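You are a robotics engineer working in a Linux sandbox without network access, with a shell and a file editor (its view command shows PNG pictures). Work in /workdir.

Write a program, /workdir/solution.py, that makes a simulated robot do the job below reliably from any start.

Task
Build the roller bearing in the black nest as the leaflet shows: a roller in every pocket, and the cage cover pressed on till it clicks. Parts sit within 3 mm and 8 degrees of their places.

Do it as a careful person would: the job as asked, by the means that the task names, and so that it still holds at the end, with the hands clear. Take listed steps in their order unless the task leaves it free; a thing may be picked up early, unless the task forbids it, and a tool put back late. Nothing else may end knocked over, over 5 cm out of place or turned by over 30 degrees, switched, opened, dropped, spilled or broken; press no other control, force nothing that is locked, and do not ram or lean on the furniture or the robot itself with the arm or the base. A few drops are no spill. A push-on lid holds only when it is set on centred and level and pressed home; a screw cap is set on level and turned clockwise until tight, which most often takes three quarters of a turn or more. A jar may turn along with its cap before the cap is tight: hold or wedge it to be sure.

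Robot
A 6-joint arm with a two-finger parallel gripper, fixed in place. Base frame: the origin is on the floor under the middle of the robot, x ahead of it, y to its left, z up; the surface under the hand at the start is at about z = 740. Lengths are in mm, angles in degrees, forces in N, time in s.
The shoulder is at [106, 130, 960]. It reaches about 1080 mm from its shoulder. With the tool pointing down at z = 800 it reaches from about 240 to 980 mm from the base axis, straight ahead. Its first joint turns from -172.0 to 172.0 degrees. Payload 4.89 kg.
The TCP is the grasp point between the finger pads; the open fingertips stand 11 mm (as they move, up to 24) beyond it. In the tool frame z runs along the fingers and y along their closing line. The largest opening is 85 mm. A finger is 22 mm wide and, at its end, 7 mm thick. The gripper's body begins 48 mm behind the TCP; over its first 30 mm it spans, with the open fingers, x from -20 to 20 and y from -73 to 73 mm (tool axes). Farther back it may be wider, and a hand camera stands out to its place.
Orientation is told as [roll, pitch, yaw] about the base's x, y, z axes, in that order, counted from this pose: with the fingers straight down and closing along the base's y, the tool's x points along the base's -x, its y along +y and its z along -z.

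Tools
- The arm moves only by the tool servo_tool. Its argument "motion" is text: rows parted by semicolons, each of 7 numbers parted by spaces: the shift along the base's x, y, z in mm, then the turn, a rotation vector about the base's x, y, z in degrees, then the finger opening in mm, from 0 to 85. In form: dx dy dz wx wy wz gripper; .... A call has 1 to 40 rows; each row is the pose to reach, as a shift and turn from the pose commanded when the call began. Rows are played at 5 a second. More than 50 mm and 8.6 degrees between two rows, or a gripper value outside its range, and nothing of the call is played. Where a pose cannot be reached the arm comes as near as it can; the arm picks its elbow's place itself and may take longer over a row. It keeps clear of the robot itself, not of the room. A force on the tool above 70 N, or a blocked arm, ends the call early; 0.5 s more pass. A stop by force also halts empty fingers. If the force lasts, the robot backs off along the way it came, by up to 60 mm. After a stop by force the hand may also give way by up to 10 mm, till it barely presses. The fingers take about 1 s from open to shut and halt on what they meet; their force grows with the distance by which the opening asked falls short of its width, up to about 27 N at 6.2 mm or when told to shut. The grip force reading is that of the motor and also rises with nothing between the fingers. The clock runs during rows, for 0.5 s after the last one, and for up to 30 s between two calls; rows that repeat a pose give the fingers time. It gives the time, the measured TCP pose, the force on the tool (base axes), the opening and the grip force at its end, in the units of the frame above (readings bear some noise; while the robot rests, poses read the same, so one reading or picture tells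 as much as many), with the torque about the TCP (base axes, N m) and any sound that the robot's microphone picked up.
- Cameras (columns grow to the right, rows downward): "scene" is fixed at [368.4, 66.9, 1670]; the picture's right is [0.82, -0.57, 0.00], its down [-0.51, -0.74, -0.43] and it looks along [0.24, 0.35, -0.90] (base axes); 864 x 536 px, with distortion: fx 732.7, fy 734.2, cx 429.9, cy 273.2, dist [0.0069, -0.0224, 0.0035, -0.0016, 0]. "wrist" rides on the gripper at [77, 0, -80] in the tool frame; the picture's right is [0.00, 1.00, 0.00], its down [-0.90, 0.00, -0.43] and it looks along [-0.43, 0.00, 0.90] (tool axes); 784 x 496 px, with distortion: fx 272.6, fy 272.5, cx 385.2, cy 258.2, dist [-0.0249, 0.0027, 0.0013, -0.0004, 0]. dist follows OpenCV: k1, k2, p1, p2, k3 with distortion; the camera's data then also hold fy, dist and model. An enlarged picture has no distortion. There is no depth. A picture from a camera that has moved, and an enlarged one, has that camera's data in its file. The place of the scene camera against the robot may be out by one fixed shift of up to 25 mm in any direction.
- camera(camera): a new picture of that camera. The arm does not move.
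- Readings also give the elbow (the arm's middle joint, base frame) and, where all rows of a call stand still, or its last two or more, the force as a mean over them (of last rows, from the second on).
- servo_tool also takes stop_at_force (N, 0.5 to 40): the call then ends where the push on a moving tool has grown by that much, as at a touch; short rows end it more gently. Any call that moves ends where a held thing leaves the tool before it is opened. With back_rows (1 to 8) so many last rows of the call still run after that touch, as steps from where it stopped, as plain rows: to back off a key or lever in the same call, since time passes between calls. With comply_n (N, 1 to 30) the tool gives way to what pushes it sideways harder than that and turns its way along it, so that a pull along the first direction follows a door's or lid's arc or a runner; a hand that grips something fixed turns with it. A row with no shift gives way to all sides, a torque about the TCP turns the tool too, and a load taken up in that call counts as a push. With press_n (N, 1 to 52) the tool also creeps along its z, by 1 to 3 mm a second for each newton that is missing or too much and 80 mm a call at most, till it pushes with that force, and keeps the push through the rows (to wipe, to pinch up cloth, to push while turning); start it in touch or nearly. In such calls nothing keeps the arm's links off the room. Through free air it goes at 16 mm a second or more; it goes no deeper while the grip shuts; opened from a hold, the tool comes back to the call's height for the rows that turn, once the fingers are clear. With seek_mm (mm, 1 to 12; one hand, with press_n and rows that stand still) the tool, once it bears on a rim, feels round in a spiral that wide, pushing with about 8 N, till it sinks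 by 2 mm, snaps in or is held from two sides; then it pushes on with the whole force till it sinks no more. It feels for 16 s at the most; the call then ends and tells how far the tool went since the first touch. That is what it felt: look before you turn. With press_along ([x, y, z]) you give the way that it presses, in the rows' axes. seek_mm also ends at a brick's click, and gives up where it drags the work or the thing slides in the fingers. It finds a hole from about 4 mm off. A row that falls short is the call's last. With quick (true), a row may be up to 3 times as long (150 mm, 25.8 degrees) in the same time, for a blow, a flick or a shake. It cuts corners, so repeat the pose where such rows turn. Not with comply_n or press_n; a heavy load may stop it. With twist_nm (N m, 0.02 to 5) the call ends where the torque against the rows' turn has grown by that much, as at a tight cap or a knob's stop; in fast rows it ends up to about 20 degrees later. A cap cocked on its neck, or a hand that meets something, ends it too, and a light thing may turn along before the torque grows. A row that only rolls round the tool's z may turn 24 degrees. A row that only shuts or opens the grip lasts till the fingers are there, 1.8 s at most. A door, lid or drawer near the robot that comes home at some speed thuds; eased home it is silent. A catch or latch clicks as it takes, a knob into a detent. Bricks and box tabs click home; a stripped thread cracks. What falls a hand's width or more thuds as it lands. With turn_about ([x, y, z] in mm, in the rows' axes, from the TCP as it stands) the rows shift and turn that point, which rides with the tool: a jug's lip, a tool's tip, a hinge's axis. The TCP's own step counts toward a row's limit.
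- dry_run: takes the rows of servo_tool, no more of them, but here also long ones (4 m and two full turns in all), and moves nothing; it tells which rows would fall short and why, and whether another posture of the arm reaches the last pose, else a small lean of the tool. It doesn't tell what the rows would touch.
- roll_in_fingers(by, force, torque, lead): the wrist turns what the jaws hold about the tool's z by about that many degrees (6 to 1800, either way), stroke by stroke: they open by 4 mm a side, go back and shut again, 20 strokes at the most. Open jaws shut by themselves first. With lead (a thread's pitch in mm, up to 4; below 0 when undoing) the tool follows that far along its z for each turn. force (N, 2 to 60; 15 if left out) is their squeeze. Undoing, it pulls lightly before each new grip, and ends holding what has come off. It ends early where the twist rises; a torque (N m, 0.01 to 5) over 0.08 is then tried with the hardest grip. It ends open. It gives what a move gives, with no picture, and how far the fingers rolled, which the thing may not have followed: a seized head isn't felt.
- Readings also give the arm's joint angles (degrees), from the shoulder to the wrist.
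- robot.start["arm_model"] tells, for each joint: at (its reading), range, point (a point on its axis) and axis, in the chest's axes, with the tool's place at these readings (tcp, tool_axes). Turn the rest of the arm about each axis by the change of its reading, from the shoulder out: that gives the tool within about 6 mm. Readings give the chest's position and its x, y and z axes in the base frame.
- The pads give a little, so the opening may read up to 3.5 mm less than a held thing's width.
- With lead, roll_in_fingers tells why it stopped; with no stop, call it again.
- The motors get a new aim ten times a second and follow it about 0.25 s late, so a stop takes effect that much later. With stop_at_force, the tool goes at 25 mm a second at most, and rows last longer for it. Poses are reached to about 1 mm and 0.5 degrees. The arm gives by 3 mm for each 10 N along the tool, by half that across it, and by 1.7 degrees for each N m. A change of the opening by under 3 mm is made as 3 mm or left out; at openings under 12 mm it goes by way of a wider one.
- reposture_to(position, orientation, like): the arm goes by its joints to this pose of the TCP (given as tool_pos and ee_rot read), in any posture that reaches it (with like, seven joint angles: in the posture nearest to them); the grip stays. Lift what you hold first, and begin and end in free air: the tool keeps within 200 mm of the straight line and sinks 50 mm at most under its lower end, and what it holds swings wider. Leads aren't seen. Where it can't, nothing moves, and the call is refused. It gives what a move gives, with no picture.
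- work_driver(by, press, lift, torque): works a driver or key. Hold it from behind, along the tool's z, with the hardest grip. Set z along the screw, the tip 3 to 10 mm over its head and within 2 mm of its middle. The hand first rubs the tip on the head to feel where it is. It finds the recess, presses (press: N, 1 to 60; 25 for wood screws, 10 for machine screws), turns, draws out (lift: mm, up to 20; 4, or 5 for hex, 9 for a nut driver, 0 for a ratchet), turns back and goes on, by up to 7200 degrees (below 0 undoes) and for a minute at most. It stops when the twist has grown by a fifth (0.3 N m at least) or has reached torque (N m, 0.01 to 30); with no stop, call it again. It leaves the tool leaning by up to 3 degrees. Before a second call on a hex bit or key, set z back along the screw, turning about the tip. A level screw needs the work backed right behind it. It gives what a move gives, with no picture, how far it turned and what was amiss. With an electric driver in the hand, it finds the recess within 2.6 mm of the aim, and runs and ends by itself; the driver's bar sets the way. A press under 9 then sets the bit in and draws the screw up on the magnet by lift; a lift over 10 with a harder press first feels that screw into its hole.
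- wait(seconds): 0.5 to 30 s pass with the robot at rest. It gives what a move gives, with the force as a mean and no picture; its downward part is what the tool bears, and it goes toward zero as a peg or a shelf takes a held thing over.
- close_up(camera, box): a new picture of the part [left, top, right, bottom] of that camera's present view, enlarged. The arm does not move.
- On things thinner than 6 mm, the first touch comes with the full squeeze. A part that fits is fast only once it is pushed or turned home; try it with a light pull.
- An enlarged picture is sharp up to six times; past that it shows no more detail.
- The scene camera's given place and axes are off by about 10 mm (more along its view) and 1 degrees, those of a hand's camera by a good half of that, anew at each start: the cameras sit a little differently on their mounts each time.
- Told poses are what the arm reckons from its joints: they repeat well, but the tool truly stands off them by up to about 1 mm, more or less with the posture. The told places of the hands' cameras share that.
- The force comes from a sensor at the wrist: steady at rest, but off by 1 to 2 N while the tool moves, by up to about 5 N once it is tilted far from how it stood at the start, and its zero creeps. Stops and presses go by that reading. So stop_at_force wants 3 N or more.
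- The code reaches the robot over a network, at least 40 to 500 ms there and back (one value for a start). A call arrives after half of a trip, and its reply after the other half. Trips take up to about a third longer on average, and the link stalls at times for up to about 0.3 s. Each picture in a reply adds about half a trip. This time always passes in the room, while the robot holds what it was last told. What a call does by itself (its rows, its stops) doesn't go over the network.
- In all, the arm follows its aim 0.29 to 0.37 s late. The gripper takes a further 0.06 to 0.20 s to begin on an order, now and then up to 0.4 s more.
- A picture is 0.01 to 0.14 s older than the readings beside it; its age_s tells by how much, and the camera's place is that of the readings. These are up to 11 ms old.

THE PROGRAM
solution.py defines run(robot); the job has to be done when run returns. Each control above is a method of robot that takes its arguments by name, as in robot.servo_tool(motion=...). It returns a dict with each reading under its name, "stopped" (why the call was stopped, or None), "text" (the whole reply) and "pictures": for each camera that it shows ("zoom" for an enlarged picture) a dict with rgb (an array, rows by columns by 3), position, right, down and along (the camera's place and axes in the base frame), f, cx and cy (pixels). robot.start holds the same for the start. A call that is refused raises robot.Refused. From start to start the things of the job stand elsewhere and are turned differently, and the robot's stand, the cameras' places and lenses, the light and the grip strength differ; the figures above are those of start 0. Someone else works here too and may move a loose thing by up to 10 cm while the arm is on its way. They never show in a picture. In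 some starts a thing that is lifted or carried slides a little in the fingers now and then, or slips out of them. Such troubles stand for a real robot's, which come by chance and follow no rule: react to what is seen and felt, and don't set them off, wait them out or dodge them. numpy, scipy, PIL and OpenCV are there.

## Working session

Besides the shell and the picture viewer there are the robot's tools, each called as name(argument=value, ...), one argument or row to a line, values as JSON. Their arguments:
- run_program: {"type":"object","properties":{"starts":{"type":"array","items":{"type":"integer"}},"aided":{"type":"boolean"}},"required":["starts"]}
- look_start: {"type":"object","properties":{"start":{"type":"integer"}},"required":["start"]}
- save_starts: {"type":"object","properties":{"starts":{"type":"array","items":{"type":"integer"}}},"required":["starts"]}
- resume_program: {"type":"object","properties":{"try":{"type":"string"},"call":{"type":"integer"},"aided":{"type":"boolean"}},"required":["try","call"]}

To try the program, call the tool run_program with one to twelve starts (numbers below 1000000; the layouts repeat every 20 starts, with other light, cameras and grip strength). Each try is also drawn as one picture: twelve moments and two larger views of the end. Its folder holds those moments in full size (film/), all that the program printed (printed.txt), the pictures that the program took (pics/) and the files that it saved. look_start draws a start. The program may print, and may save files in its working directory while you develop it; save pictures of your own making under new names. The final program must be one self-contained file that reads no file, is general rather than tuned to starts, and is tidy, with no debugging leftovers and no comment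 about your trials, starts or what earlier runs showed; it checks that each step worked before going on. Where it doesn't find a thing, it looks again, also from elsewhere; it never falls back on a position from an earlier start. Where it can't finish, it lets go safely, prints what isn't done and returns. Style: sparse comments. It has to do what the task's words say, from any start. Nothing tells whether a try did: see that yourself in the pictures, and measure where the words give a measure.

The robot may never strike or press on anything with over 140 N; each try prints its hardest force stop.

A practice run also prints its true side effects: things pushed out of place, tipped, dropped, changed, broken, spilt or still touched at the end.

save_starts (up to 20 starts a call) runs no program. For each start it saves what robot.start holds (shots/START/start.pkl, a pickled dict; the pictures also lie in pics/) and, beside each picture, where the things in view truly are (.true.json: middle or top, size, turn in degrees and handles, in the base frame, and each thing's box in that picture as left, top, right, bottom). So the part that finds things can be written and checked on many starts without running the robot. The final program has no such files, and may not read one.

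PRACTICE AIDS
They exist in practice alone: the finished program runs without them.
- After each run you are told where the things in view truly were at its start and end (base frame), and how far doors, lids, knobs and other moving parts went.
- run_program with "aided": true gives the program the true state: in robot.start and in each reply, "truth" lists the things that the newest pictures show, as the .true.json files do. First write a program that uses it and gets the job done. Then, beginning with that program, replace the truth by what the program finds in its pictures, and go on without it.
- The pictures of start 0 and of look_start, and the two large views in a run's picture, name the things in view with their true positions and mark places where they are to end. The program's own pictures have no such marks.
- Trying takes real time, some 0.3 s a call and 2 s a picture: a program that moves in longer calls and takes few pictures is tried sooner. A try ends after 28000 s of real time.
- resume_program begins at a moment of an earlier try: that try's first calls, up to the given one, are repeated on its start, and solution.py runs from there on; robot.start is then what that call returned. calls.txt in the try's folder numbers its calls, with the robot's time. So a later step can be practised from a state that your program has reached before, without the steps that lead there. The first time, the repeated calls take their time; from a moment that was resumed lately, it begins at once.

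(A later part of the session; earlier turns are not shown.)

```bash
            tilted, tilted_score = fit(view, part.edges, frame, sight_shifts(view, top, 1, 3), np.diag([8, 8, 2]), 3000)
            if tilted_score < 0.5:
                tilted, tilted_score = fit_tilted(view, part, top)
            DEBUG('tilted', tilted[:3, 3] - top, tilt(tilted), tilted_score)
            if tilted_score > score + 0.08:
                frame, score = tilted, tilted_score
        if score > 0.4:
            return frame
        if part in (ROLLER, INNER, OUTER):
            rest = self.chart.grid.lookup(self.chart.ground, [top])[0] + part.radius
            frame, score = fit_lying(view, part, view.slide(top - UP * (4 if part is ROLLER else 0), rest))
            DEBUG('lying', frame[:3, 3], bearing(frame[:3, 2]), score)
            if score > 0.29:
                return frame
        return None

    def take(self, part, frame, grasp):
        """Looks once more from just above the part, grips it and lifts it. Returns its pose in the tool's frame."""
        arm, width = self.arm, 2 * part.radius
        if abs(grasp.yaw - arm.yaw) + abs(grasp.lean - arm.lean) > 20:
            self.hover(grasp)
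        height = part.depth + 14 + part.radius * abs(np.sin(np.radians(tilt(frame))))
        arm.move(grasp.place + UP * height, grasp.yaw, grasp.lean, wide_of(width), step=25, rest=1)
        view = arm.look(frame[:3, 3], part.radius + 12)
        if tilt(frame) > 60:
            fresh, score = fit_lying(view, part, apply(frame, -UP * part.height / 2))
            if fresh[:3, 2] @ frame[:3, 2] < 0:
                fresh = flipped(part, fresh)
        else:
            fresh, score = fit(view, part.edges, frame, level_shifts(4), spins(part, 3), 2500)
        DEBUG('again', fresh[:3, 3] - frame[:3, 3], score)
        if score < (0.29 if tilt(frame) > 60 else 0.36) or fresh[:3, 2] @ frame[:3, 2] < 0.99:
            self.rise(85)
            return None
        grasp = grasp._replace(place=grasp.place + fresh[:3, 3] - frame[:3, 3])
        if not self.close_on(grasp, width):
            return None
        grip = np.linalg.inv(pose(at_height(grasp.place, arm.place[2]), grasp.tool[:3, :3])) @ fresh
        self.chart.erase(apply(frame, -UP * part.height / 2), np.hypot(part.radius, part.height / 2) + 5)
        lift = self.floor + CARRY_HEIGHT + part.height - frame[2, 3] if tilt(frame) < 60 else 60
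        arm.move(arm.place + UP * max(lift, 25), step=15)
        return grip

    # ------------------------------------------------------------ parts that have fallen over

    def stand_up(self, part, frame):
        """Stands a lying cylinder on a free spot, or first moves it to where the hand can lean."""
        width, middle = 2 * part.radius, apply(frame, -UP * part.height / 2)
        ends = {round(bearing(end[:3, 2])): end for end in (frame, flipped(part, frame))}
        grasps = [end_grasp(part, end, yaw, LYING_LEAN) for yaw, end in ends.items()]
        grasp = self.choose(grasps, width, middle, part.radius + part.height * 0.8, 1.5)
        if grasp is None or grasp.cost > 9:
            self.shift_aside(part, middle, bearing(frame[:3, 2]))
            return
        end = min(ends.items(), key=lambda item: abs(wrap(item[0] - grasp.yaw)))[1]
        grip = self.take(part, end, grasp)
        if grip is None:
            return
        spot, yaw = self.free_spot(part, [STANDING_LEAN])
        place = spot + UP * 0.3 - tool_axes(yaw, STANDING_LEAN) @ apply(grip, -UP * part.height)
        self.set_down(Grasp(place, yaw, STANDING_LEAN, 0), spot)

    def shift_aside(self, part, middle, direction):
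        """Takes a cylinder from above, however it lies, and lays it on a free spot."""
        options = []
        for width, across, cost in ((2 * part.radius, 0, 0), (part.height, 90, 6)):
            grasps = (pinch(middle - UP * 4.5, width, direction + across + spin, lean, along_pad, cost + abs(along_pad) / 2 + abs(lean) / 2)
                      for spin in (0, 180) for lean in range(-24, 25, 6) for along_pad in (0, -7, 7))
            grasp = self.choose(grasps, width, middle, part.radius + part.height / 2, 4.0)
            if grasp:
                options.append((grasp.cost, width, across, grasp))
        if not options:
            return
        _, width, across, grasp = min(options)
        self.hover(grasp, wide_of(width))
        self.arm.move(grasp.place + UP * (part.radius + 22), step=25)
        if self.close_on(grasp, width, slack=9):
            self.chart.erase(middle, np.hypot(part.radius, part.height / 2) + 5)
            self.lay_aside(part, across)

    def free_spot(self, part, leans):
        """A place on the table and a yaw with room for the hand at each of the leans."""
        arm, width = self.arm, 2 * part.radius
        options = []
        for spot in self.chart.free_spots(arm.place):
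            points = self.chart.obstacles(spot, 300)[::3]
            for spin in range(-120, 121, 30):
                yaw = arm.facing(spot) + spin
                grasps = [pinch(spot + UP * 8, width, yaw, lean) for lean in leans]
                if all(arm.reaches(g.place + UP * up, yaw, g.lean, 25) for g in grasps for up in (0, 80)):
                    cost = sum(crowding(g.tool, wide_of(width), points, 20) for g in grasps)
                    options.append((cost + 0.03 * abs(spin) + 0.02 * apart(spot, arm.place), tuple(spot), yaw))
        if not options:
            raise Trouble("there is no free spot on the table")
        cost, spot, yaw = min(options)
        DEBUG('spot', spot, yaw, cost)
        return np.array(spot), yaw

    def lay_aside(self, part, across=0.0):
        """Puts down what the fingers hold, by touch."""
        arm = self.arm
        self.rise(75)
        spot, yaw = self.free_spot(part, [LYING_LEAN, STANDING_LEAN])
        yaw = min((yaw + across, yaw - across), key=lambda y: abs(y - arm.facing(spot)))
        place = pinch(spot, arm.gap, yaw, arm.lean).place
        place[2] -= apply(pose(place, tool_axes(yaw, arm.lean)), tip_points(arm.gap))[:, 2].min() - spot[2] - 1.2
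        self.set_down(Grasp(place, yaw, arm.lean, 0), spot)

    def set_down(self, grasp, spot):
        arm = self.arm
        self.travel(at_height(grasp.place, self.floor + 75), grasp.yaw, grasp.lean)
        if not arm.move(grasp.place + UP * 26, step=5, touch=8):
            arm.move(grasp.place, step=2, touch=4)
        DEBUG('set down', arm.place - grasp.place)
        self.release(10)
        self.travel(arm.within_reach(at_height(spot, self.floor + 100), grasp.yaw), grasp.yaw, 0, 85)
        self.chart.add(arm.look())

    # ------------------------------------------------------------ placing

    def install(self, part):
        """Seats all parts of one kind, making up for slips."""
        setbacks = 0
        while self.missing[part]:
            missing, before = self.missing[part], self.overview
            self.attempt(part, lambda: self.insert(part, self.fetch(part)))
            for retry in range(4):
                stray = self.missing[part] >= missing and find_stray(before, self.overview, self.nest)
                DEBUG('state', part.name, self.missing[part], stray)
                if not stray:
                    break
                self.attempt(part, lambda: self.recover(part, *stray, retry))
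            setbacks += self.missing[part] >= missing
            if setbacks > 8:
                raise Trouble(f"the {part.name} would not go in")

    def attempt(self, part, action):
        try:
            action()
        except Setback as setback:
            DEBUG('SETBACK', setback, self.arm.place)
            self.let_go(part)
        self.inspect(part)

    def let_go(self, part=ROLLER):
        if self.arm.held:
            try:
                self.lay_aside(part)
            except Setback:
                pass
        self.rise(85)

    def recover(self, part, place, direction, retry):
        """Deals with a part that has landed on the nest instead of in its seat."""
        if part is ROLLER:
            height = OUTER.seat + 5 if apart(place, self.centre) < 40 else ROLLER.radius
            self.shift_aside(part, self.overview.slide(place, self.floor + height), direction + 45 * retry)
        else:
            grip = self.pick(part, self.overview.slide(place, self.floor + part.height + 14), charted=False)
            if grip is not None:
                self.insert(part, grip)

    def seat(self, part):
        """Where the top of the held part belongs; for a roller, in the nearest empty pocket."""
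        tops = self.empty_pockets if part is ROLLER else [self.centre + UP * part.seat]
        return min(tops, key=lambda top: apart(top, self.arm.place))

    def insert(self, part, grip):
        arm = self.arm
        seat = self.seat(part)
        for force, offset in ((7, (0, 0)), (10, (0, 0)), (10, (1.5, 0)), (10, (-1.5, 0)), (10, (0, 1.2)), (10, (0, -1.2))):
            self.carry(part, grip, seat)
            if not self.nest_in_place(arm.look()):
                self.inspect()
                seat = self.seat(part)
                self.carry(part, grip, seat)
            grip = self.in_hand(part, grip)
            if grip is None:
                break
            place, yaw, lean, _ = self.upright(part, grip, seat + turn(UP * arm.yaw)[:, :2] @ offset + UP * 0.5)
            lowest = apply(pose(place, tool_axes(yaw, lean)), tip_points(arm.gap))[:, 2].min()
            place[2] += max(0, self.floor + (RIM_HEIGHT + 2 if part is OUTER else OUTER.seat + 1.2) - lowest)
            if apart(place, arm.place) > 0.5 or abs(lean - arm.lean) > 0.5:
                arm.move(at_height(place, arm.place[2]), lean=lean)
            stopped = arm.move(place, step=2, touch=force)
            DEBUG('insert', part.name, place, stopped, arm.place[2] - place[2])
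            if arm.place[2] < place[2] + 2.5:
                self.release()
                return
        self.lay_aside(part)

    def upright(self, part, grip, top):
        """The tool's pose that holds the part upright with its top there."""
        yaw, lean = self.arm.facing(self.centre), np.degrees(np.arctan2(-grip[0, 2], -grip[2, 2]))
        return Grasp(top - UP * part.height - tool_axes(yaw, lean) @ apply(grip, -UP * part.height), yaw, lean, 0)

    def carry(self, part, grip, seat):
        self.travel(*self.upright(part, grip, at_height(seat, self.floor + CARRY_HEIGHT + part.height))[:3])

    def in_hand(self, part, grip):
        """The held part's pose in the tool's frame after any slide, or None if it is held badly."""
        view = self.arm.look(apply(self.arm.aim @ grip, -UP * part.height / 3), part.radius + 12)
        x, y, z = view.tool[:3, :3].T
        edges = join([part.edges, circle(part.radius, 0.9 - part.height, 0, -45, 120)])
        spin = [3 * z] if part is CAGE else []
        _, still = fit(view, edges, view.tool @ grip, [0.8 * x, 0.8 * y, 0.8 * z], [y] + spin)
        frame, score = fit(view, edges, view.tool @ grip, [6 * x, y, 9 * z], [16 * y, 3 * x] + spin, 8000)
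        now = np.linalg.inv(view.tool) @ frame
        DEBUG('in hand', part.name, still, now[:3, 3] - grip[:3, 3], Rotation.from_matrix(now[:3, :3] @ grip[:3, :3].T).as_rotvec(degrees=True), score)
        if max(still, score) < 0.33:
            return None
        return now if score > still + 0.06 else grip

    def press(self, part, force, spin=0.0):
        """Presses on the part's top with both fingertips. Returns what was heard."""
        arm, gap = self.arm, 2 * part.radius - (17 if part is COVER else 9)
        place = self.centre + UP * (part.seat + tip_reach(gap))
        self.travel(place + UP * 30, arm.facing(self.centre) + spin, 0, gap)
        arm.heard = ""
        if not arm.move(place + UP * 4, step=3, touch=6):
            arm.move(place - UP * force * 0.8, step=1, touch=force)
        DEBUG('press', arm.reading['tool_pos'], arm.heard)
        self.rise(85)
        return arm.heard

    def press_cover(self):
        for force, spin in ((28, 0), (38, 90), (40, 45)):
            heard = self.press(COVER, force, spin)
            self.inspect(COVER)
            if self.missing[COVER]:
                self.install(COVER)
            elif "snap" in heard or "click" in heard:
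                self.clicked = True
                return

    # ------------------------------------------------------------ checking

    def nest_in_place(self, view):
        """Whether the nest is where it was; a small shift is taken over."""
        inside = NEST_EDGES if self.missing[OUTER] else join([PLATE_EDGES, moved(OUTER.edges, pose(UP * OUTER.seat))])
        frame, score = fit(view, inside, self.nest, level_shifts(4), [UP * 3])
        DEBUG('nest check', frame[:3, 3] - self.centre, bearing(frame[:3, 0]) - bearing(self.nest[:3, 0]), score)
        if score > 0.3 and apart(frame[:3, 3], self.centre) > 1.8:
            self.nest = self.chart.nest = frame
            return False
        return score > 0.3

    def inspect(self, part=None):
        """Looks straight down into the nest and notes whether the part is seated and which pockets are empty."""
        arm = self.arm
        for doubt in range(4):
            yaw = arm.facing(self.centre)
            place = arm.within_reach(self.centre + CAMERA_AT[0] * heading(yaw) + UP * 85, yaw)
            self.travel(place, yaw, 0, None if arm.held else 85)
            self.overview = arm.look()
            if self.nest_in_place(self.overview):
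                break
            if doubt % 2:
                self.nest = self.chart.nest = self.find_nest([self.centre])
        view = arm.look(self.centre + UP * OUTER.seat, 46)
        if part not in (None, ROLLER):
            top = self.centre + UP * part.seat
            frame, score = fit(view, part.edges, pose(top), sight_shifts(view, top, 2.5, 5), spins(part, 20), 3000)
            DEBUG('seated', part.name, frame[:3, 3] - top, score)
            self.missing[part] = int(score < 0.48 or abs(frame[2, 3] - top[2]) > (2.6 if part is COVER else 1.8))
        if not self.missing[INNER] and self.missing[COVER] and part is not COVER:
            self.read_pockets(view)
        self.chart.ring_in = not self.missing[OUTER]
        if not arm.held:
            self.chart.add(self.overview)

    def read_pockets(self, view):
        cage, score = fit(view, prong_edges(), pose(self.centre + UP * CAGE.seat), level_shifts(1.5), [UP * 20], 3000)
        disc = np.vstack([radius * heading(np.arange(0, 360, 30.0)) for radius in (1.5, 3, 4.2)])
        self.empty_pockets, seated = [], 0
        log = []
        for k in range(POCKETS):
            top = self.centre + UP * ROLLER.seat + PITCH_RADIUS * heading(bearing(cage[:3, 0]) + (k + 0.5) * 360 / POCKETS)
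            _, match = fit(view, ROLLER.edges, pose(top), sight_shifts(view, top, 1.3, 4), trials=500)
            brass = view.sample(view.materials, (top + disc)[None])[0, :, 2].mean()
            if brass > 0.3 and match < 0.4:
                self.empty_pockets.append(top)
            elif match > 0.3:
                seated += 1
            log.append('%.2f/%.1f' % (match, brass))
        DEBUG('pockets', cage[:3, 3] - self.centre, bearing(cage[:3, 0]), score, ' '.join(log))
        self.missing[ROLLER] = POCKETS - seated
EOF
python3 - <<'EOF'
s=open('src/a_vision.py').read()
s=s.replace('''def body_edges(''','''def flipped(part, frame):
    """The same cylinder with its other end as the top."""
    return frame @ pose(-UP * part.height, turn([180, 0, 0]))


def body_edges(''')
s=s.replace("POCKETS, PITCH_RADIUS = 9, 24.8\n","POCKETS, PITCH_RADIUS = 9, 24.8\nCARRY_HEIGHT = 39.0  # of a carried part's foot above the nest's floor\n")
open('src/a_vision.py','w').write(s)
EOF
cat > src/dev_run.py <<'EOF'

_LINES = []
def DEBUG(*a):
    def f(x):
        if isinstance(x, np.ndarray): return '[' + ' '.join('%.1f' % v for v in x.ravel()) + ']'
        if isinstance(x, (float, np.floating)): return '%.2f' % x
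        if isinstance(x, (tuple, list)): return '(' + ' '.join(f(v) for v in x) + ')'
        return str(x)
    _LINES.append('%d/p%d t=%.0f ' % (_SPY[0].n, len(_LOG), _SPY[0].last.get('time_s', 0)) + ' '.join(f(x) for x in a))
_SPY = [None]
def _drops(job, table):
    rng = np.random.default_rng(int(abs(job.robot.start['pictures']['wrist']['rgb'].astype(int).sum())))
    carry = job.carry; left = dict(table); last = [None]
    def dropping(part, grip, seat):
        arm = job.arm; spec = left.get(part.name)
        if spec and spec[0] > 0 and apart(arm.place, seat) > 60 and rng.random() < spec[1]:
            left[part.name] = (spec[0] - 1, *spec[1:])
            g = job.upright(part, grip, at_height(seat, job.floor + CARRY_HEIGHT + part.height))
            d = min(rng.uniform(*spec[2]), apart(arm.place, g.place) - 5); u = (g.place - arm.place) / np.linalg.norm(g.place - arm.place)
            v = min(25.0, 4 + d / 2)
            arm.move(g.place - (d + 3.5 * v) * u, g.yaw, g.lean); w = arm.gap; arm.held = None
            rows = '; '.join('%.2f %.2f 0 0 0 0 %.1f' % (*(u[:2] * v * k), arm.opening if k < 3 else min(85, w + 16)) for k in range(1, 6))
            r = job.robot.servo_tool(motion=rows); arm.reading = r; arm.aim[:3, 3] = r['tool_pos']; arm.opening = min(85, w + 16)
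            DEBUG('INDUCED DROP', part.name, d)
            raise Setback('induced')
        carry(part, grip, seat)
    job.carry = dropping
def run(robot):
    import traceback
    robot = _SPY[0] = _Spy(robot); job = Job(robot)
    _drops(job, _DROPS)
    try:
        job.run(); print('finished', robot.n, job.undone())
    except Exception as e:
        print('FAILED', repr(e), robot.n); _LINES.append(traceback.format_exc())
    open('debug.txt', 'w').write('\n'.join(_LINES) + '\n')
    _dump(mount=job.arm.mount, nest=job.nest, table=job.arm.table)
EOF
cat > mk.sh <<'EOF'
cat src/a_vision.py src/b_chart.py src/c_arm.py src/d_job.py src/dev_log.py src/dev_run.py > solution.py
echo "_DROPS = ${1:-{\}}" >> solution.py
python3 -m py_compile solution.py; tail -1 solution.py
EOF
sh mk.sh; cat > t11.py <<'EOF'
exec(open('solution.py').read()+open('viz.py').read())
import time
from data import *
DEBUG=lambda *a: print(*[x.round(1) if isinstance(x,np.ndarray) else (x and tuple(np.round(v,1) for v in x)) if isinstance(x,Grasp) else x for x in a])
d=load(RUNS[0]); es=[e for e in d['log'] if e['tag']=='survey']; c=Chart(d['nest'],False)
t=time.time()
for e in es: c.add(V(d,e),False)
print(time.time()-t)
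class R: start=pickle.load(open('shots/1/start.pkl','rb'))
j=Job(R); j.chart=c; j.nest=d['nest']
for p in ORDER:
    for q,s in c.find(p)[-3:]:
        t=time.time(); top=c.top_at(p,q); j.choose(top_grasps(p,pose(top)),2*p.radius,top,p.radius+5,5); print('   ',p.name,round(s,2),round(time.time()-t,2), round(j.arm.facing(q)))
fr=pose([523,186,746],turn(UP*155)@turn([0,90,0]))@pose(UP*10)
for end in (fr,flipped(ROLLER,fr)):
    g=end_grasp(ROLLER,end,bearing(end[:3,2]),-52); print(apply(g.tool,tip_points(12))[:,2].min()); j.choose([g],12,np.array([523,186,746.]),22,1.5)
    grip=np.linalg.inv(g.tool)@end; print(j.upright(ROLLER,grip,np.array([0,0,760.])))
t=time.time(); j.free_spot(ROLLER,[-52,38]); print(time.time()-t)
EOF
python3 t11.py
```

```text
_DROPS = {}
2.1523234844207764
choose [573.  717.8 767. ] (array([573. , 717.8, 765.7]), np.float64(45.0), np.int64(0), np.float64(0.0))
    outer ring 0.97 0.07 46
choose [523.5 558.8 764. ] (array([523.5, 558.8, 773.7]), np.float64(30.0), np.int64(0), np.float64(0.3))
    cage 0.88 0.04 40
choose [651.  474.8 767. ] (array([651. , 474.8, 778. ]), np.float64(30.0), np.int64(0), np.float64(0.0))
    inner ring 0.9 0.07 29
choose [586.5 752.3 760. ] (array([585.1, 752.6, 776.1]), np.float64(-15.0), np.int64(15), np.float64(14.2))
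    roller 0.32 0.29 47
choose [583.5 687.8 760. ] (array([583.5, 687.8, 774.1]), np.float64(15.0), np.int64(0), np.float64(3.6))
    roller 0.31 0.18 44
choose [543.  710.3 760. ] (array([543. , 710.3, 774.1]), np.float64(105.0), np.int64(0), np.float64(4.5))
    roller 0.3 0.19 47
choose [661.5 579.8 763. ] (array([661.5, 579.8, 776.6]), np.float64(-15.0), np.int64(0), np.float64(10.0))
    cover 0.89 1.33 35
choose [523.5 558.8 746. ] (array([523.5, 558.8, 760.7]), np.float64(37.5), np.int64(0), np.float64(2.3))
    cover 0.62 0.14 40
741.0355322522777
choose [523. 186. 746.] (array([507.1, 193.4, 764.6]), np.float64(155.0), np.int64(-52), np.float64(4.6))
Grasp(place=array([-17.17052156,  -6.99609073, 767.59745023]), yaw=np.float64(22.168329208260403), lean=np.float64(37.99999999999999), cost=0)
741.0355322522777
choose [523. 186. 746.] (array([538.9, 178.6, 764.6]), np.float64(-25.0), np.int64(-52), np.float64(49.7))
Grasp(place=array([-17.17052156,  -6.99609073, 767.59745023]), yaw=np.float64(22.168329208260403), lean=np.float64(38.00000000000002), cost=0)
spot (np.float64(199.47016877163037), np.float64(462.7657907153321), np.float64(740.0)) 57.129957888265665 0.005018569673818012
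0.3759651184082031
```

```bash
cd /workdir; ls; cat mk.sh; wc -l src/*; cat src/a_vision.py
```

```text
__pycache__
cal4.npy
data.py
exp4.py
geo.py
lib0.py
lib1.py
mk.sh
mont.py
pics
runs
shots
solution.py
src
start0
t1.py
t10.py
t11.py
t2.py
t3.py
t4.py
t5.py
t6.py
t7.py
t8.py
t9.py
v
viz.py
cat src/a_vision.py src/b_chart.py src/c_arm.py src/d_job.py src/dev_log.py src/dev_run.py > solution.py
echo "_DROPS = ${1:-{\}}" >> solution.py
python3 -m py_compile solution.py; tail -1 solution.py
  460 src/a_vision.py
  163 src/b_chart.py
  134 src/c_arm.py
  559 src/d_job.py
   19 src/dev_log.py
   37 src/dev_run.py
   40 src/x_collect.py
 1412 total
"""Builds the roller bearing in its nest: outer ring, cage, inner ring, nine rollers, cover.

Lengths are in mm and angles in degrees. A pose is a 4 x 4 matrix. The origin of a part
is the middle of its top face.
"""
from collections import namedtuple
from dataclasses import dataclass

import cv2
import numpy as np
from scipy import ndimage
from scipy.optimize import least_squares
from scipy.spatial.transform import Rotation

TABLE_Z = 740.0
UP = np.array([0.0, 0.0, 1.0])

NEST_HALF, NEST_HEIGHT, POST_HEIGHT = 60.0, 20.0, 23.0
RIM_RADIUS, RIM_HEIGHT = 43.0, 5.0
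HOLDER_HEIGHT, HOLDER_FLOOR, PEDESTAL_HEIGHT = 14.0, 7.0, 17.0
POCKETS, PITCH_RADIUS = 9, 24.8
CARRY_HEIGHT = 39.0  # of a carried part's foot above the nest's floor

FINGER_HALF = 11.0
HAND_BOXES = [((60, 110), (-55, 55), (-135, -78)), ((-58, 0), (-25, 25), (-127, -83)),
              ((-40, 40), (-40, 40), (-190, -95)), ((-60, 60), (-60, 60), (-300, -190))]
CAMERA_AT = np.array([77.1, 0.0, -79.8])
CAMERA_AXES = np.array([[0, 1, 0], [-0.9028, 0, -0.4301], [-0.4301, 0, 0.9028]])


class Trouble(Exception):
    """A step that cannot be finished."""


# ---------------------------------------------------------------- geometry

def turn(vector):
    return Rotation.from_rotvec(vector, degrees=True).as_matrix()


def pose(place, axes=None):
    result = np.eye(4)
    result[:3, 3] = place
    if axes is not None:
        result[:3, :3] = axes
    return result


def apply(frame, points):
    return np.asarray(points, float) @ frame[:3, :3].T + frame[:3, 3]


def heading(angle):
    angle = np.radians(angle)
    return np.stack([np.cos(angle), np.sin(angle), np.zeros_like(angle)], -1)


def bearing(vector):
    return float(np.degrees(np.arctan2(vector[1], vector[0])))


def wrap(angle, period=360.0):
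    return (angle + period / 2) % period - period / 2


def ramp(value, low, high):
    return np.clip((value - low) / (high - low), 0, 1)


def tilt(frame):
    return float(np.degrees(np.arccos(np.clip(frame[2, 2], -1, 1))))


def apart(a, b):
    return float(np.hypot(a[0] - b[0], a[1] - b[1]))


def at_height(place, z):
    return np.array([place[0], place[1], z], float)


def tool_axes(yaw, lean=0.0):
    """With a lean above 0 the hand leans to the camera's side."""
    return turn(UP * yaw) @ turn([0, -lean, 0]) @ np.diag([-1.0, 1.0, -1.0])


def tip_reach(gap):
    return float(np.interp(gap, [0, 12, 24, 37, 58, 72, 85], [24, 24.1, 23.8, 23, 19.6, 15.7, 11.1]))


def finger_boxes(gap):
    """The pad, its backing and the links of each finger, as spans along the tool's axes."""
    tip, half = tip_reach(gap), gap / 2
    one = [((-FINGER_HALF, FINGER_HALF), (half, half + 7.5), (tip - 38, tip)),
           ((-8, 8), (half + 7, half + 15), (tip - 38, tip - 3)),
           ((-18, 18), (half, half + 32), (-60, tip - 38)),
           ((-20, 20), (0, 73), (-95, -55))]
    return one + [(x, (-y[1], -y[0]), z) for x, y, z in one]


def box_points(box, spacing=1e3):
    axes = [np.linspace(a, b, int(np.ceil((b - a) / spacing)) + 1) for a, b in box]
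    return np.stack(np.meshgrid(*axes), -1).reshape(-1, 3)


# ---------------------------------------------------------------- edge models

# Each row is a point on a convex edge with the normals of the two faces that meet there.
Edges = namedtuple("Edges", "point along face_a face_b")


def join(models):
    return Edges(*(np.vstack(column) for column in zip(*models)))


def circle(radius, z, slope_a, slope_b, count=60):
    """Slopes give a face's normal: 0 is outward, 90 up, 180 inward."""
    out = heading(np.arange(count) * 360 / count)
    faces = [np.cos(s) * out + np.sin(s) * UP for s in np.radians([slope_a, slope_b])]
    return Edges(radius * out + z * UP, np.cross(UP, out), *faces)


def line(start, end, face_a, face_b, count):
    start, end = np.asarray(start, float), np.asarray(end, float)
    share = (np.arange(count)[:, None] + 0.5) / count
    along = (end - start) / np.linalg.norm(end - start)
    return Edges(start + share * (end - start), *(np.tile(v, (count, 1)) for v in (along, face_a, face_b)))


def repeated(model, count):
    return join(Edges(*(column @ turn(UP * 360 * k / count).T for column in model)) for k in range(count))


def end_edges(outside, bore, chamfer):
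    edges = [circle(outside - chamfer, 0, 90, 45), circle(outside, -chamfer, 45, 0)]
    if bore:
        edges += [circle(bore + chamfer, 0, 90, 135), circle(bore, -chamfer, 135, 180)]
    return join(edges)


def prong_edges():
    edges = [line((28.8, -3, 0), (28.8, 3, 0), UP, (1, 0, 0), 5)]
    for s in (-1, 1):
        side = heading(110.0 * s)
        edges.append(line((21.7, 0.35 * s, 0), (28.8, 3 * s, 0), UP, 0.9 * side + 0.45 * UP, 6))
    return repeated(join(edges), POCKETS)


PLATE_EDGES = repeated(line((59.9, -55, -0.6), (59.9, 55, -0.6), (-1, 0, -0.05), (-1, 0, -0.05), 30), 4)
POST_EDGES = join([circle(12.05, POST_HEIGHT, 90, 33), circle(14.75, POST_HEIGHT - 4.1, 33, 0)])
NEST_EDGES = join([PLATE_EDGES, POST_EDGES, circle(38, RIM_HEIGHT, 150, 150), circle(36.45, 0, 180, 180)])


@dataclass(frozen=True, eq=False)
class Part:
    name: str
    radius: float
    height: float
    depth: float  # how far down the part the fingertips reach
    seat: float  # its top above the nest's floor once it is in place
    edges: Edges


OUTER = Part("outer ring", 36.0, 27.0, 17.0, 27.0, end_edges(35.85, 30.85, 0.95))
CAGE = Part("cage", 28.8, 24.0, 10.0, 24.0, join([prong_edges(), circle(19.4, -21.4, 90, 180, 40)]))
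INNER = Part("inner ring", 18.6, 27.0, 12.0, 27.0, end_edges(18.42, 14.85, 0.85))
ROLLER = Part("roller", 6.0, 20.0, 10.0, 23.0, end_edges(5.95, 0, 0.9))
COVER = Part("cover", 29.0, 6.0, 6.0, 30.0, end_edges(29.05, 19.35, 0.6))


def moved(edges, frame):
    return Edges(apply(frame, edges.point), *(column @ frame[:3, :3].T for column in edges[1:]))


def flipped(part, frame):
    """The same cylinder with its other end as the top."""
    return frame @ pose(-UP * part.height, turn([180, 0, 0]))


def body_edges(part, sight):
    """Both ends and the outline of a cylinder about its middle, seen along sight in its own axes."""
    half = UP * part.height / 2
    edges = [moved(part.edges, pose(half)), moved(part.edges, pose(-half, turn([180, 0, 0])))]
    side = part.radius * heading(bearing(sight) + 90)
    return join(edges + [line(s * side - 0.9 * half, s * side + 0.9 * half, -sight, -sight, 40) for s in (-1, 1)])


# ---------------------------------------------------------------- pictures

class View:
    """A picture with its camera; mount is the camera's shift and turn from its told place."""

    def __init__(self, picture, mount=np.zeros(6), gap=None, table=None):
        self.rgb = np.asarray(picture["rgb"], np.float32)
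        self.focal = np.array([picture["f"], picture.get("fy", picture["f"])])
        self.middle = np.array([picture["cx"], picture["cy"]])
        self.dist = picture.get("dist")
        u, _, vt = np.linalg.svd(np.array([picture[k] for k in ("right", "down", "along")], float))
        self.told = pose(picture["position"], (u @ vt).T)
        self.tool = self.told @ np.linalg.inv(pose(CAMERA_AT, CAMERA_AXES.T))
        self.gap = gap
        self.remount(mount)
        self.table = self.table_tint() if table is None else table

    def remount(self, mount):
        self.camera = self.told @ pose(mount[:3], turn(mount[3:]))
        self.eye = self.camera[:3, 3]
        self.cache = {}

    def project(self, points):
        local = (points - self.eye) @ self.camera[:3, :3]
        depth = np.maximum(local[..., 2], 1e-3)
        x, y = np.clip(local[..., 0] / depth, -2, 2), np.clip(local[..., 1] / depth, -2, 2)
        if self.dist is not None:
            k1, k2, p1, p2, k3 = self.dist
            r = x * x + y * y
            gain = 1 + r * (k1 + r * (k2 + r * k3))
            x, y = x * gain + 2 * p1 * x * y + p2 * (r + 2 * x * x), y * gain + p1 * (r + 2 * y * y) + 2 * p2 * x * y
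        return np.stack([x, y], -1) * self.focal + self.middle

    def sample(self, image, points):
        return read(image, self.project(points))

    def slide(self, place, z):
        """The point at height z that is seen in line with place."""
        return self.eye + (place - self.eye) * (z - self.eye[2]) / (place[2] - self.eye[2])

    def pixels_per_mm(self, place):
        return self.focal[0] / np.linalg.norm(place - self.eye)

    def cached(self, key, make):
        if key not in self.cache:
            self.cache[key] = make()
        return self.cache[key]

    @property
    def clear(self):
        """1 where the fingers do not cover the picture."""
        def make():
            mask = np.ones(self.rgb.shape[:2], np.float32)
            for box in finger_boxes(self.gap) if self.gap is not None else []:
                grown = [(a - 1.5, b + 1.5) for a, b in box]
                corners = self.project(apply(self.tool, box_points(grown)))
                cv2.fillConvexPoly(mask, cv2.convexHull(corners.astype(np.int32)), 0)
            return mask
        return self.cached("clear", make)

    @property
    def tints(self):
        """Per pixel: log of blue over red, log of red over green, log of brightness."""
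        def make():
            red, green, blue = cv2.split(np.log(cv2.GaussianBlur(self.rgb, (0, 0), 0.7) + 8))
            return cv2.merge([blue - red, red - green, green])
        return self.cached("tints", make)

    def table_tint(self):
        """The tint of the bluest large surface."""
        tints = self.tints[::3, ::3][self.clear[::3, ::3] > 0]
        warmth = tints[:, 1] - tints[:, 0]
        return np.median(tints[np.abs(warmth - np.percentile(warmth, 10)) < 0.2], 0)

    @property
    def materials(self):
        """Per pixel, from 0 to 1: anything but the blue table, steel or white, brass, red."""
        def make():
            blue, red, light = cv2.split(self.tints - self.table)
            warm, coloured = ramp(red - blue, 0.17, 0.42), ramp(red - blue, 0.8, 1.1)
            warm = np.maximum(warm, ramp(self.rgb.min(2), 235, 250))
            reddish = ramp(red + 0.5 * blue, 0.0, 0.2)
            steel = warm * (1 - coloured) * ramp(light, -0.45, -0.15)
            thing = warm + ramp(blue - red, 0.35, 0.55)
            return np.dstack([thing, steel, coloured * (1 - reddish), coloured * reddish]).astype(np.float32)
        return self.cached("materials", make)

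    def slopes(self, blur):
        """The colour structure tensor, scaled so that a step reads the same at every blur."""
        def make():
            image = cv2.GaussianBlur(np.sqrt(self.rgb + 8), (0, 0), blur)
            dx, dy = (cv2.Sobel(image, cv2.CV_32F, *order, scale=blur * 0.3) for order in ((1, 0), (0, 1)))
            return cv2.merge([(dx * dx).mean(2), (dx * dy).mean(2), (dy * dy).mean(2)])
        return self.cached(("slopes", blur), make)


def read(image, pixels):
    return cv2.remap(image, pixels.astype(np.float32), None, cv2.INTER_LINEAR, borderMode=cv2.BORDER_CONSTANT)


class Grid:
    """A level square of sample points; arrays on it are indexed by x, then y."""

    def __init__(self, centre, half, step):
        self.step = step
        count = int(half / step)
        self.corner = np.asarray(centre[:2], float) - count * step
        ticks = np.arange(2 * count + 1) * step
        self.xy = np.stack(np.meshgrid(ticks, ticks, indexing="ij"), -1) + self.corner

    def level(self, z):
        return np.dstack([self.xy, np.full(self.xy.shape[:2], z)])

    def lookup(self, array, points):
        cells = (np.asarray(points)[..., :2] - self.corner) / self.step
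        return ndimage.map_coordinates(array, np.moveaxis(cells, -1, 0), order=1, mode="nearest")

    def band_mean(self, array, inner, outer):
        reach = int(outer / self.step) + 1
        radius = np.hypot(*np.mgrid[-reach:reach + 1, -reach:reach + 1]) * self.step
        kernel = np.clip(np.minimum(outer - radius, radius - inner if inner else 1e3) / self.step + 0.5, 0, 1)
        return cv2.filter2D(array.astype(np.float32), -1, kernel / kernel.sum(), borderType=cv2.BORDER_CONSTANT)

    def peaks(self, score, least, spacing, most=30):
        found = []
        tops = np.argwhere((score >= least) & (score == ndimage.maximum_filter(score, 3)))
        for i, j in sorted(tops, key=lambda cell: -score[tuple(cell)])[:20 * most]:
            if all(apart(self.xy[i, j], other) > spacing for other, _ in found):
                found.append((self.xy[i, j], float(score[i, j])))
        return found[:most]


def visible(view, edges, frame):
    points = apply(frame, edges.point)
    sight = (view.eye - points) @ frame[:3, :3]
    sight /= np.linalg.norm(sight, axis=1)[:, None]
    facing = np.maximum((sight * edges.face_a).sum(1), (sight * edges.face_b).sum(1)) > 0.08
    keep = facing & (view.sample(view.clear, points[None])[0] > 0.5)
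    return Edges(*(column[keep] for column in edges))


def edge_scores(view, edges, axes, places, blur):
    """How well the picture's edges follow the model, from 0 to 1, for each trial pose."""
    points = edges.point @ axes.transpose(0, 2, 1) + places[:, None]
    pixels = view.project(points)
    along = view.project(points + 0.1 * edges.along @ axes.transpose(0, 2, 1)) - pixels
    tx, ty = np.moveaxis(along / (np.linalg.norm(along, axis=-1, keepdims=True) + 1e-9), -1, 0)
    xx, xy, yy = np.moveaxis(read(view.slopes(blur), pixels), -1, 0)
    across = np.sqrt(np.maximum(xx * ty * ty - 2 * xy * tx * ty + yy * tx * tx, 0))
    lengthwise = np.sqrt(np.maximum(xx * tx * tx + 2 * xy * tx * ty + yy * ty * ty, 0))
    strength = np.maximum(across - 2 * lengthwise, 0)
    return (strength / (strength + 0.7)).mean(1)


def fit(view, edges, guess, shifts=(), turns=(), trials=1500, coarseness=1.0):
    """The pose that best explains the edges, and its score.

    It is sought within plus or minus each of the shifts (vectors) and turns (rotation vectors).
    """
    edges = visible(view, edges, guess)
    if len(edges.point) < 15:
        return guess, 0.0
    shifts, turns = np.reshape(shifts, (-1, 3)), np.reshape(turns, (-1, 3))
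    size = len(shifts) + len(turns)
    rng = np.random.default_rng(0)

    def frames(numbers):
        axes = turn(numbers[:, len(shifts):] @ turns) @ guess[:3, :3]
        return axes, guess[:3, 3] + numbers[:, :len(shifts)] @ shifts

    scale = view.pixels_per_mm(guess[:3, 3])
    numbers = rng.uniform(-1, 1, (trials, size))
    for k, blur_mm in enumerate((0.45, 0.45, 0.3, 0.3, 0.3, 0.2, 0.2, 0.2, 0.2, 0.2)):
        blur = max(1.0, round(2 * coarseness * blur_mm * scale) / 2)
        scores = edge_scores(view, edges, *frames(numbers), blur)
        order = np.argsort(-scores)
        best, score = numbers[order[0]], scores[order[0]]
        elite = numbers[order[:max(10, 40 - 5 * k)]]
        parents = elite[rng.integers(len(elite), size=(3, trials // 5))]
        jitter = rng.normal(0, 0.12 * 0.65 ** k, parents[0].shape)
        numbers = np.vstack([elite, np.clip(parents[0] + 0.4 * (parents[1] - parents[2]) + jitter, -1.2, 1.2)])
    axes, places = frames(best[None])
    return pose(places[0], axes[0]), float(score)


def level_shifts(sideways):
    return [[sideways, 0, 0], [0, sideways, 0]]


def sight_shifts(view, place, sideways, height):
    """Level shifts, and one along the line of sight that changes the height by that much."""
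    sight = place - view.eye
    return level_shifts(sideways) + [sight * height / sight[2]]


def match_edges(view, edges, frame, reach):
    """Model points, the nearest strong edge in the picture for each, and its normal there."""
    edges = visible(view, edges, frame)
    points = apply(frame, edges.point)
    pixels = view.project(points)
    along = view.project(points + 0.1 * edges.along @ frame[:3, :3].T) - pixels
    normal = along[:, ::-1] * [1, -1] / np.linalg.norm(along, axis=1)[:, None]
    steps = np.linspace(-1, 1, 41) * reach * view.pixels_per_mm(frame[:3, 3])
    profile = read(cv2.GaussianBlur(view.rgb, (0, 0), 1), pixels[:, None] + steps[:, None] * normal[:, None])
    slope = ndimage.gaussian_filter1d(np.linalg.norm(np.gradient(profile, axis=1), axis=2), 2, axis=1)
    peak = slope.argmax(1)
    keep = (peak > 1) & (peak < len(steps) - 2)
    return edges.point[keep], (pixels + steps[peak, None] * normal)[keep], normal[keep]


# ---------------------------------------------------------------- the nest

def nest_maps(view, grid, z):
    """Where a level plane looks like the table, and where like the black nest."""
    points = grid.level(z)
    seen = view.sample(view.clear, points) > 0.9
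    blue, red, light = np.moveaxis(view.sample(view.tints, points) - view.table, -1, 0)
    table = seen & (red - blue < 0.27)
    table_light = np.median(light[table]) if table.any() else 0.0
    return table, seen & ~table & (red - blue < 0.9) & (light < table_light - 0.1)


def nest_candidates(view, z):
    grid = Grid((0, 0), 1200, 4.0)
    table, black = nest_maps(view, grid, z)
    score = grid.band_mean(black, 25, 55) * grid.band_mean(table, 92, 112) * (1 - grid.band_mean(black, 92, 112))
    return [at_height(place, z) for place, _ in grid.peaks(score, 0.3, 80, 3)]


def fit_nest(view, near):
    """The nest's pose (the middle of its floor) from a picture of it, and the fit's score."""
    grid = Grid(near, 150, 1.5)
    table, black = nest_maps(view, grid, near[2])
    contrast = black.astype(np.float32) - table
    ticks = np.arange(-70, 71) * grid.step
    x, y = np.meshgrid(ticks, ticks, indexing="ij")
    best = (-np.inf, near, 0.0)
    for yaw in np.arange(0, 90, 3.0):
        c, s, _ = heading(yaw)
        inset = NEST_HALF - np.maximum(np.abs(c * x + s * y), np.abs(c * y - s * x))
        score = cv2.filter2D(contrast, -1, np.sign(inset) * (np.abs(inset) < 12), borderType=cv2.BORDER_CONSTANT)
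        cell = np.unravel_index(score.argmax(), score.shape)
        if score[cell] > best[0]:
            best = (score[cell], at_height(grid.xy[cell], near[2]), yaw)
    frame, score = pose(best[1], turn(UP * best[2])), 0.0
    for sideways, height, yaw, lean in ((5, 14, 3, 0), (1.5, 3, 1, 1.5)):
        frame, score = fit(view, NEST_EDGES, frame, sight_shifts(view, frame[:3, 3], sideways, height),
                           np.diag([lean, lean, yaw]), 3000)
    return frame, score


def solve_mount(views, frames, floor):
    """The camera's mount and the nest's pose that agree with all views, and the error left."""
    yaws = [bearing(frame[:3, 0]) for frame in frames]
    frames = [frame @ pose((0, 0, 0), turn(UP * 90 * round((yaws[0] - yaw) / 90))) for frame, yaw in zip(frames, yaws)]
    matches = [match_edges(view, NEST_EDGES, frame, 0.8) for view, frame in zip(views, frames)]

    def nest(x):
        return pose((x[6], x[7], floor), turn(UP * x[8]))

    scales = [view.pixels_per_mm(frame[:3, 3]) for view, frame in zip(views, frames)]

    def errors(x):
        rows = [x[:6] * [0.02, 0.02, 0.02, 0.2, 0.2, 0.2]]
        for view, scale, (points, pixels, normals) in zip(views, scales, matches):
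            view.remount(x[:6])
            rows.append(((view.project(apply(nest(x), points)) - pixels) * normals).sum(1) / scale)
        return np.concatenate(rows)

    x = np.r_[np.zeros(6), np.mean([frame[:2, 3] for frame in frames], 0), yaws[0]]
    for loss in ("linear", "cauchy"):
        x = least_squares(errors, x, loss=loss, f_scale=0.2).x
    return x[:6], nest(x), float(np.median(np.abs(errors(x))))
```

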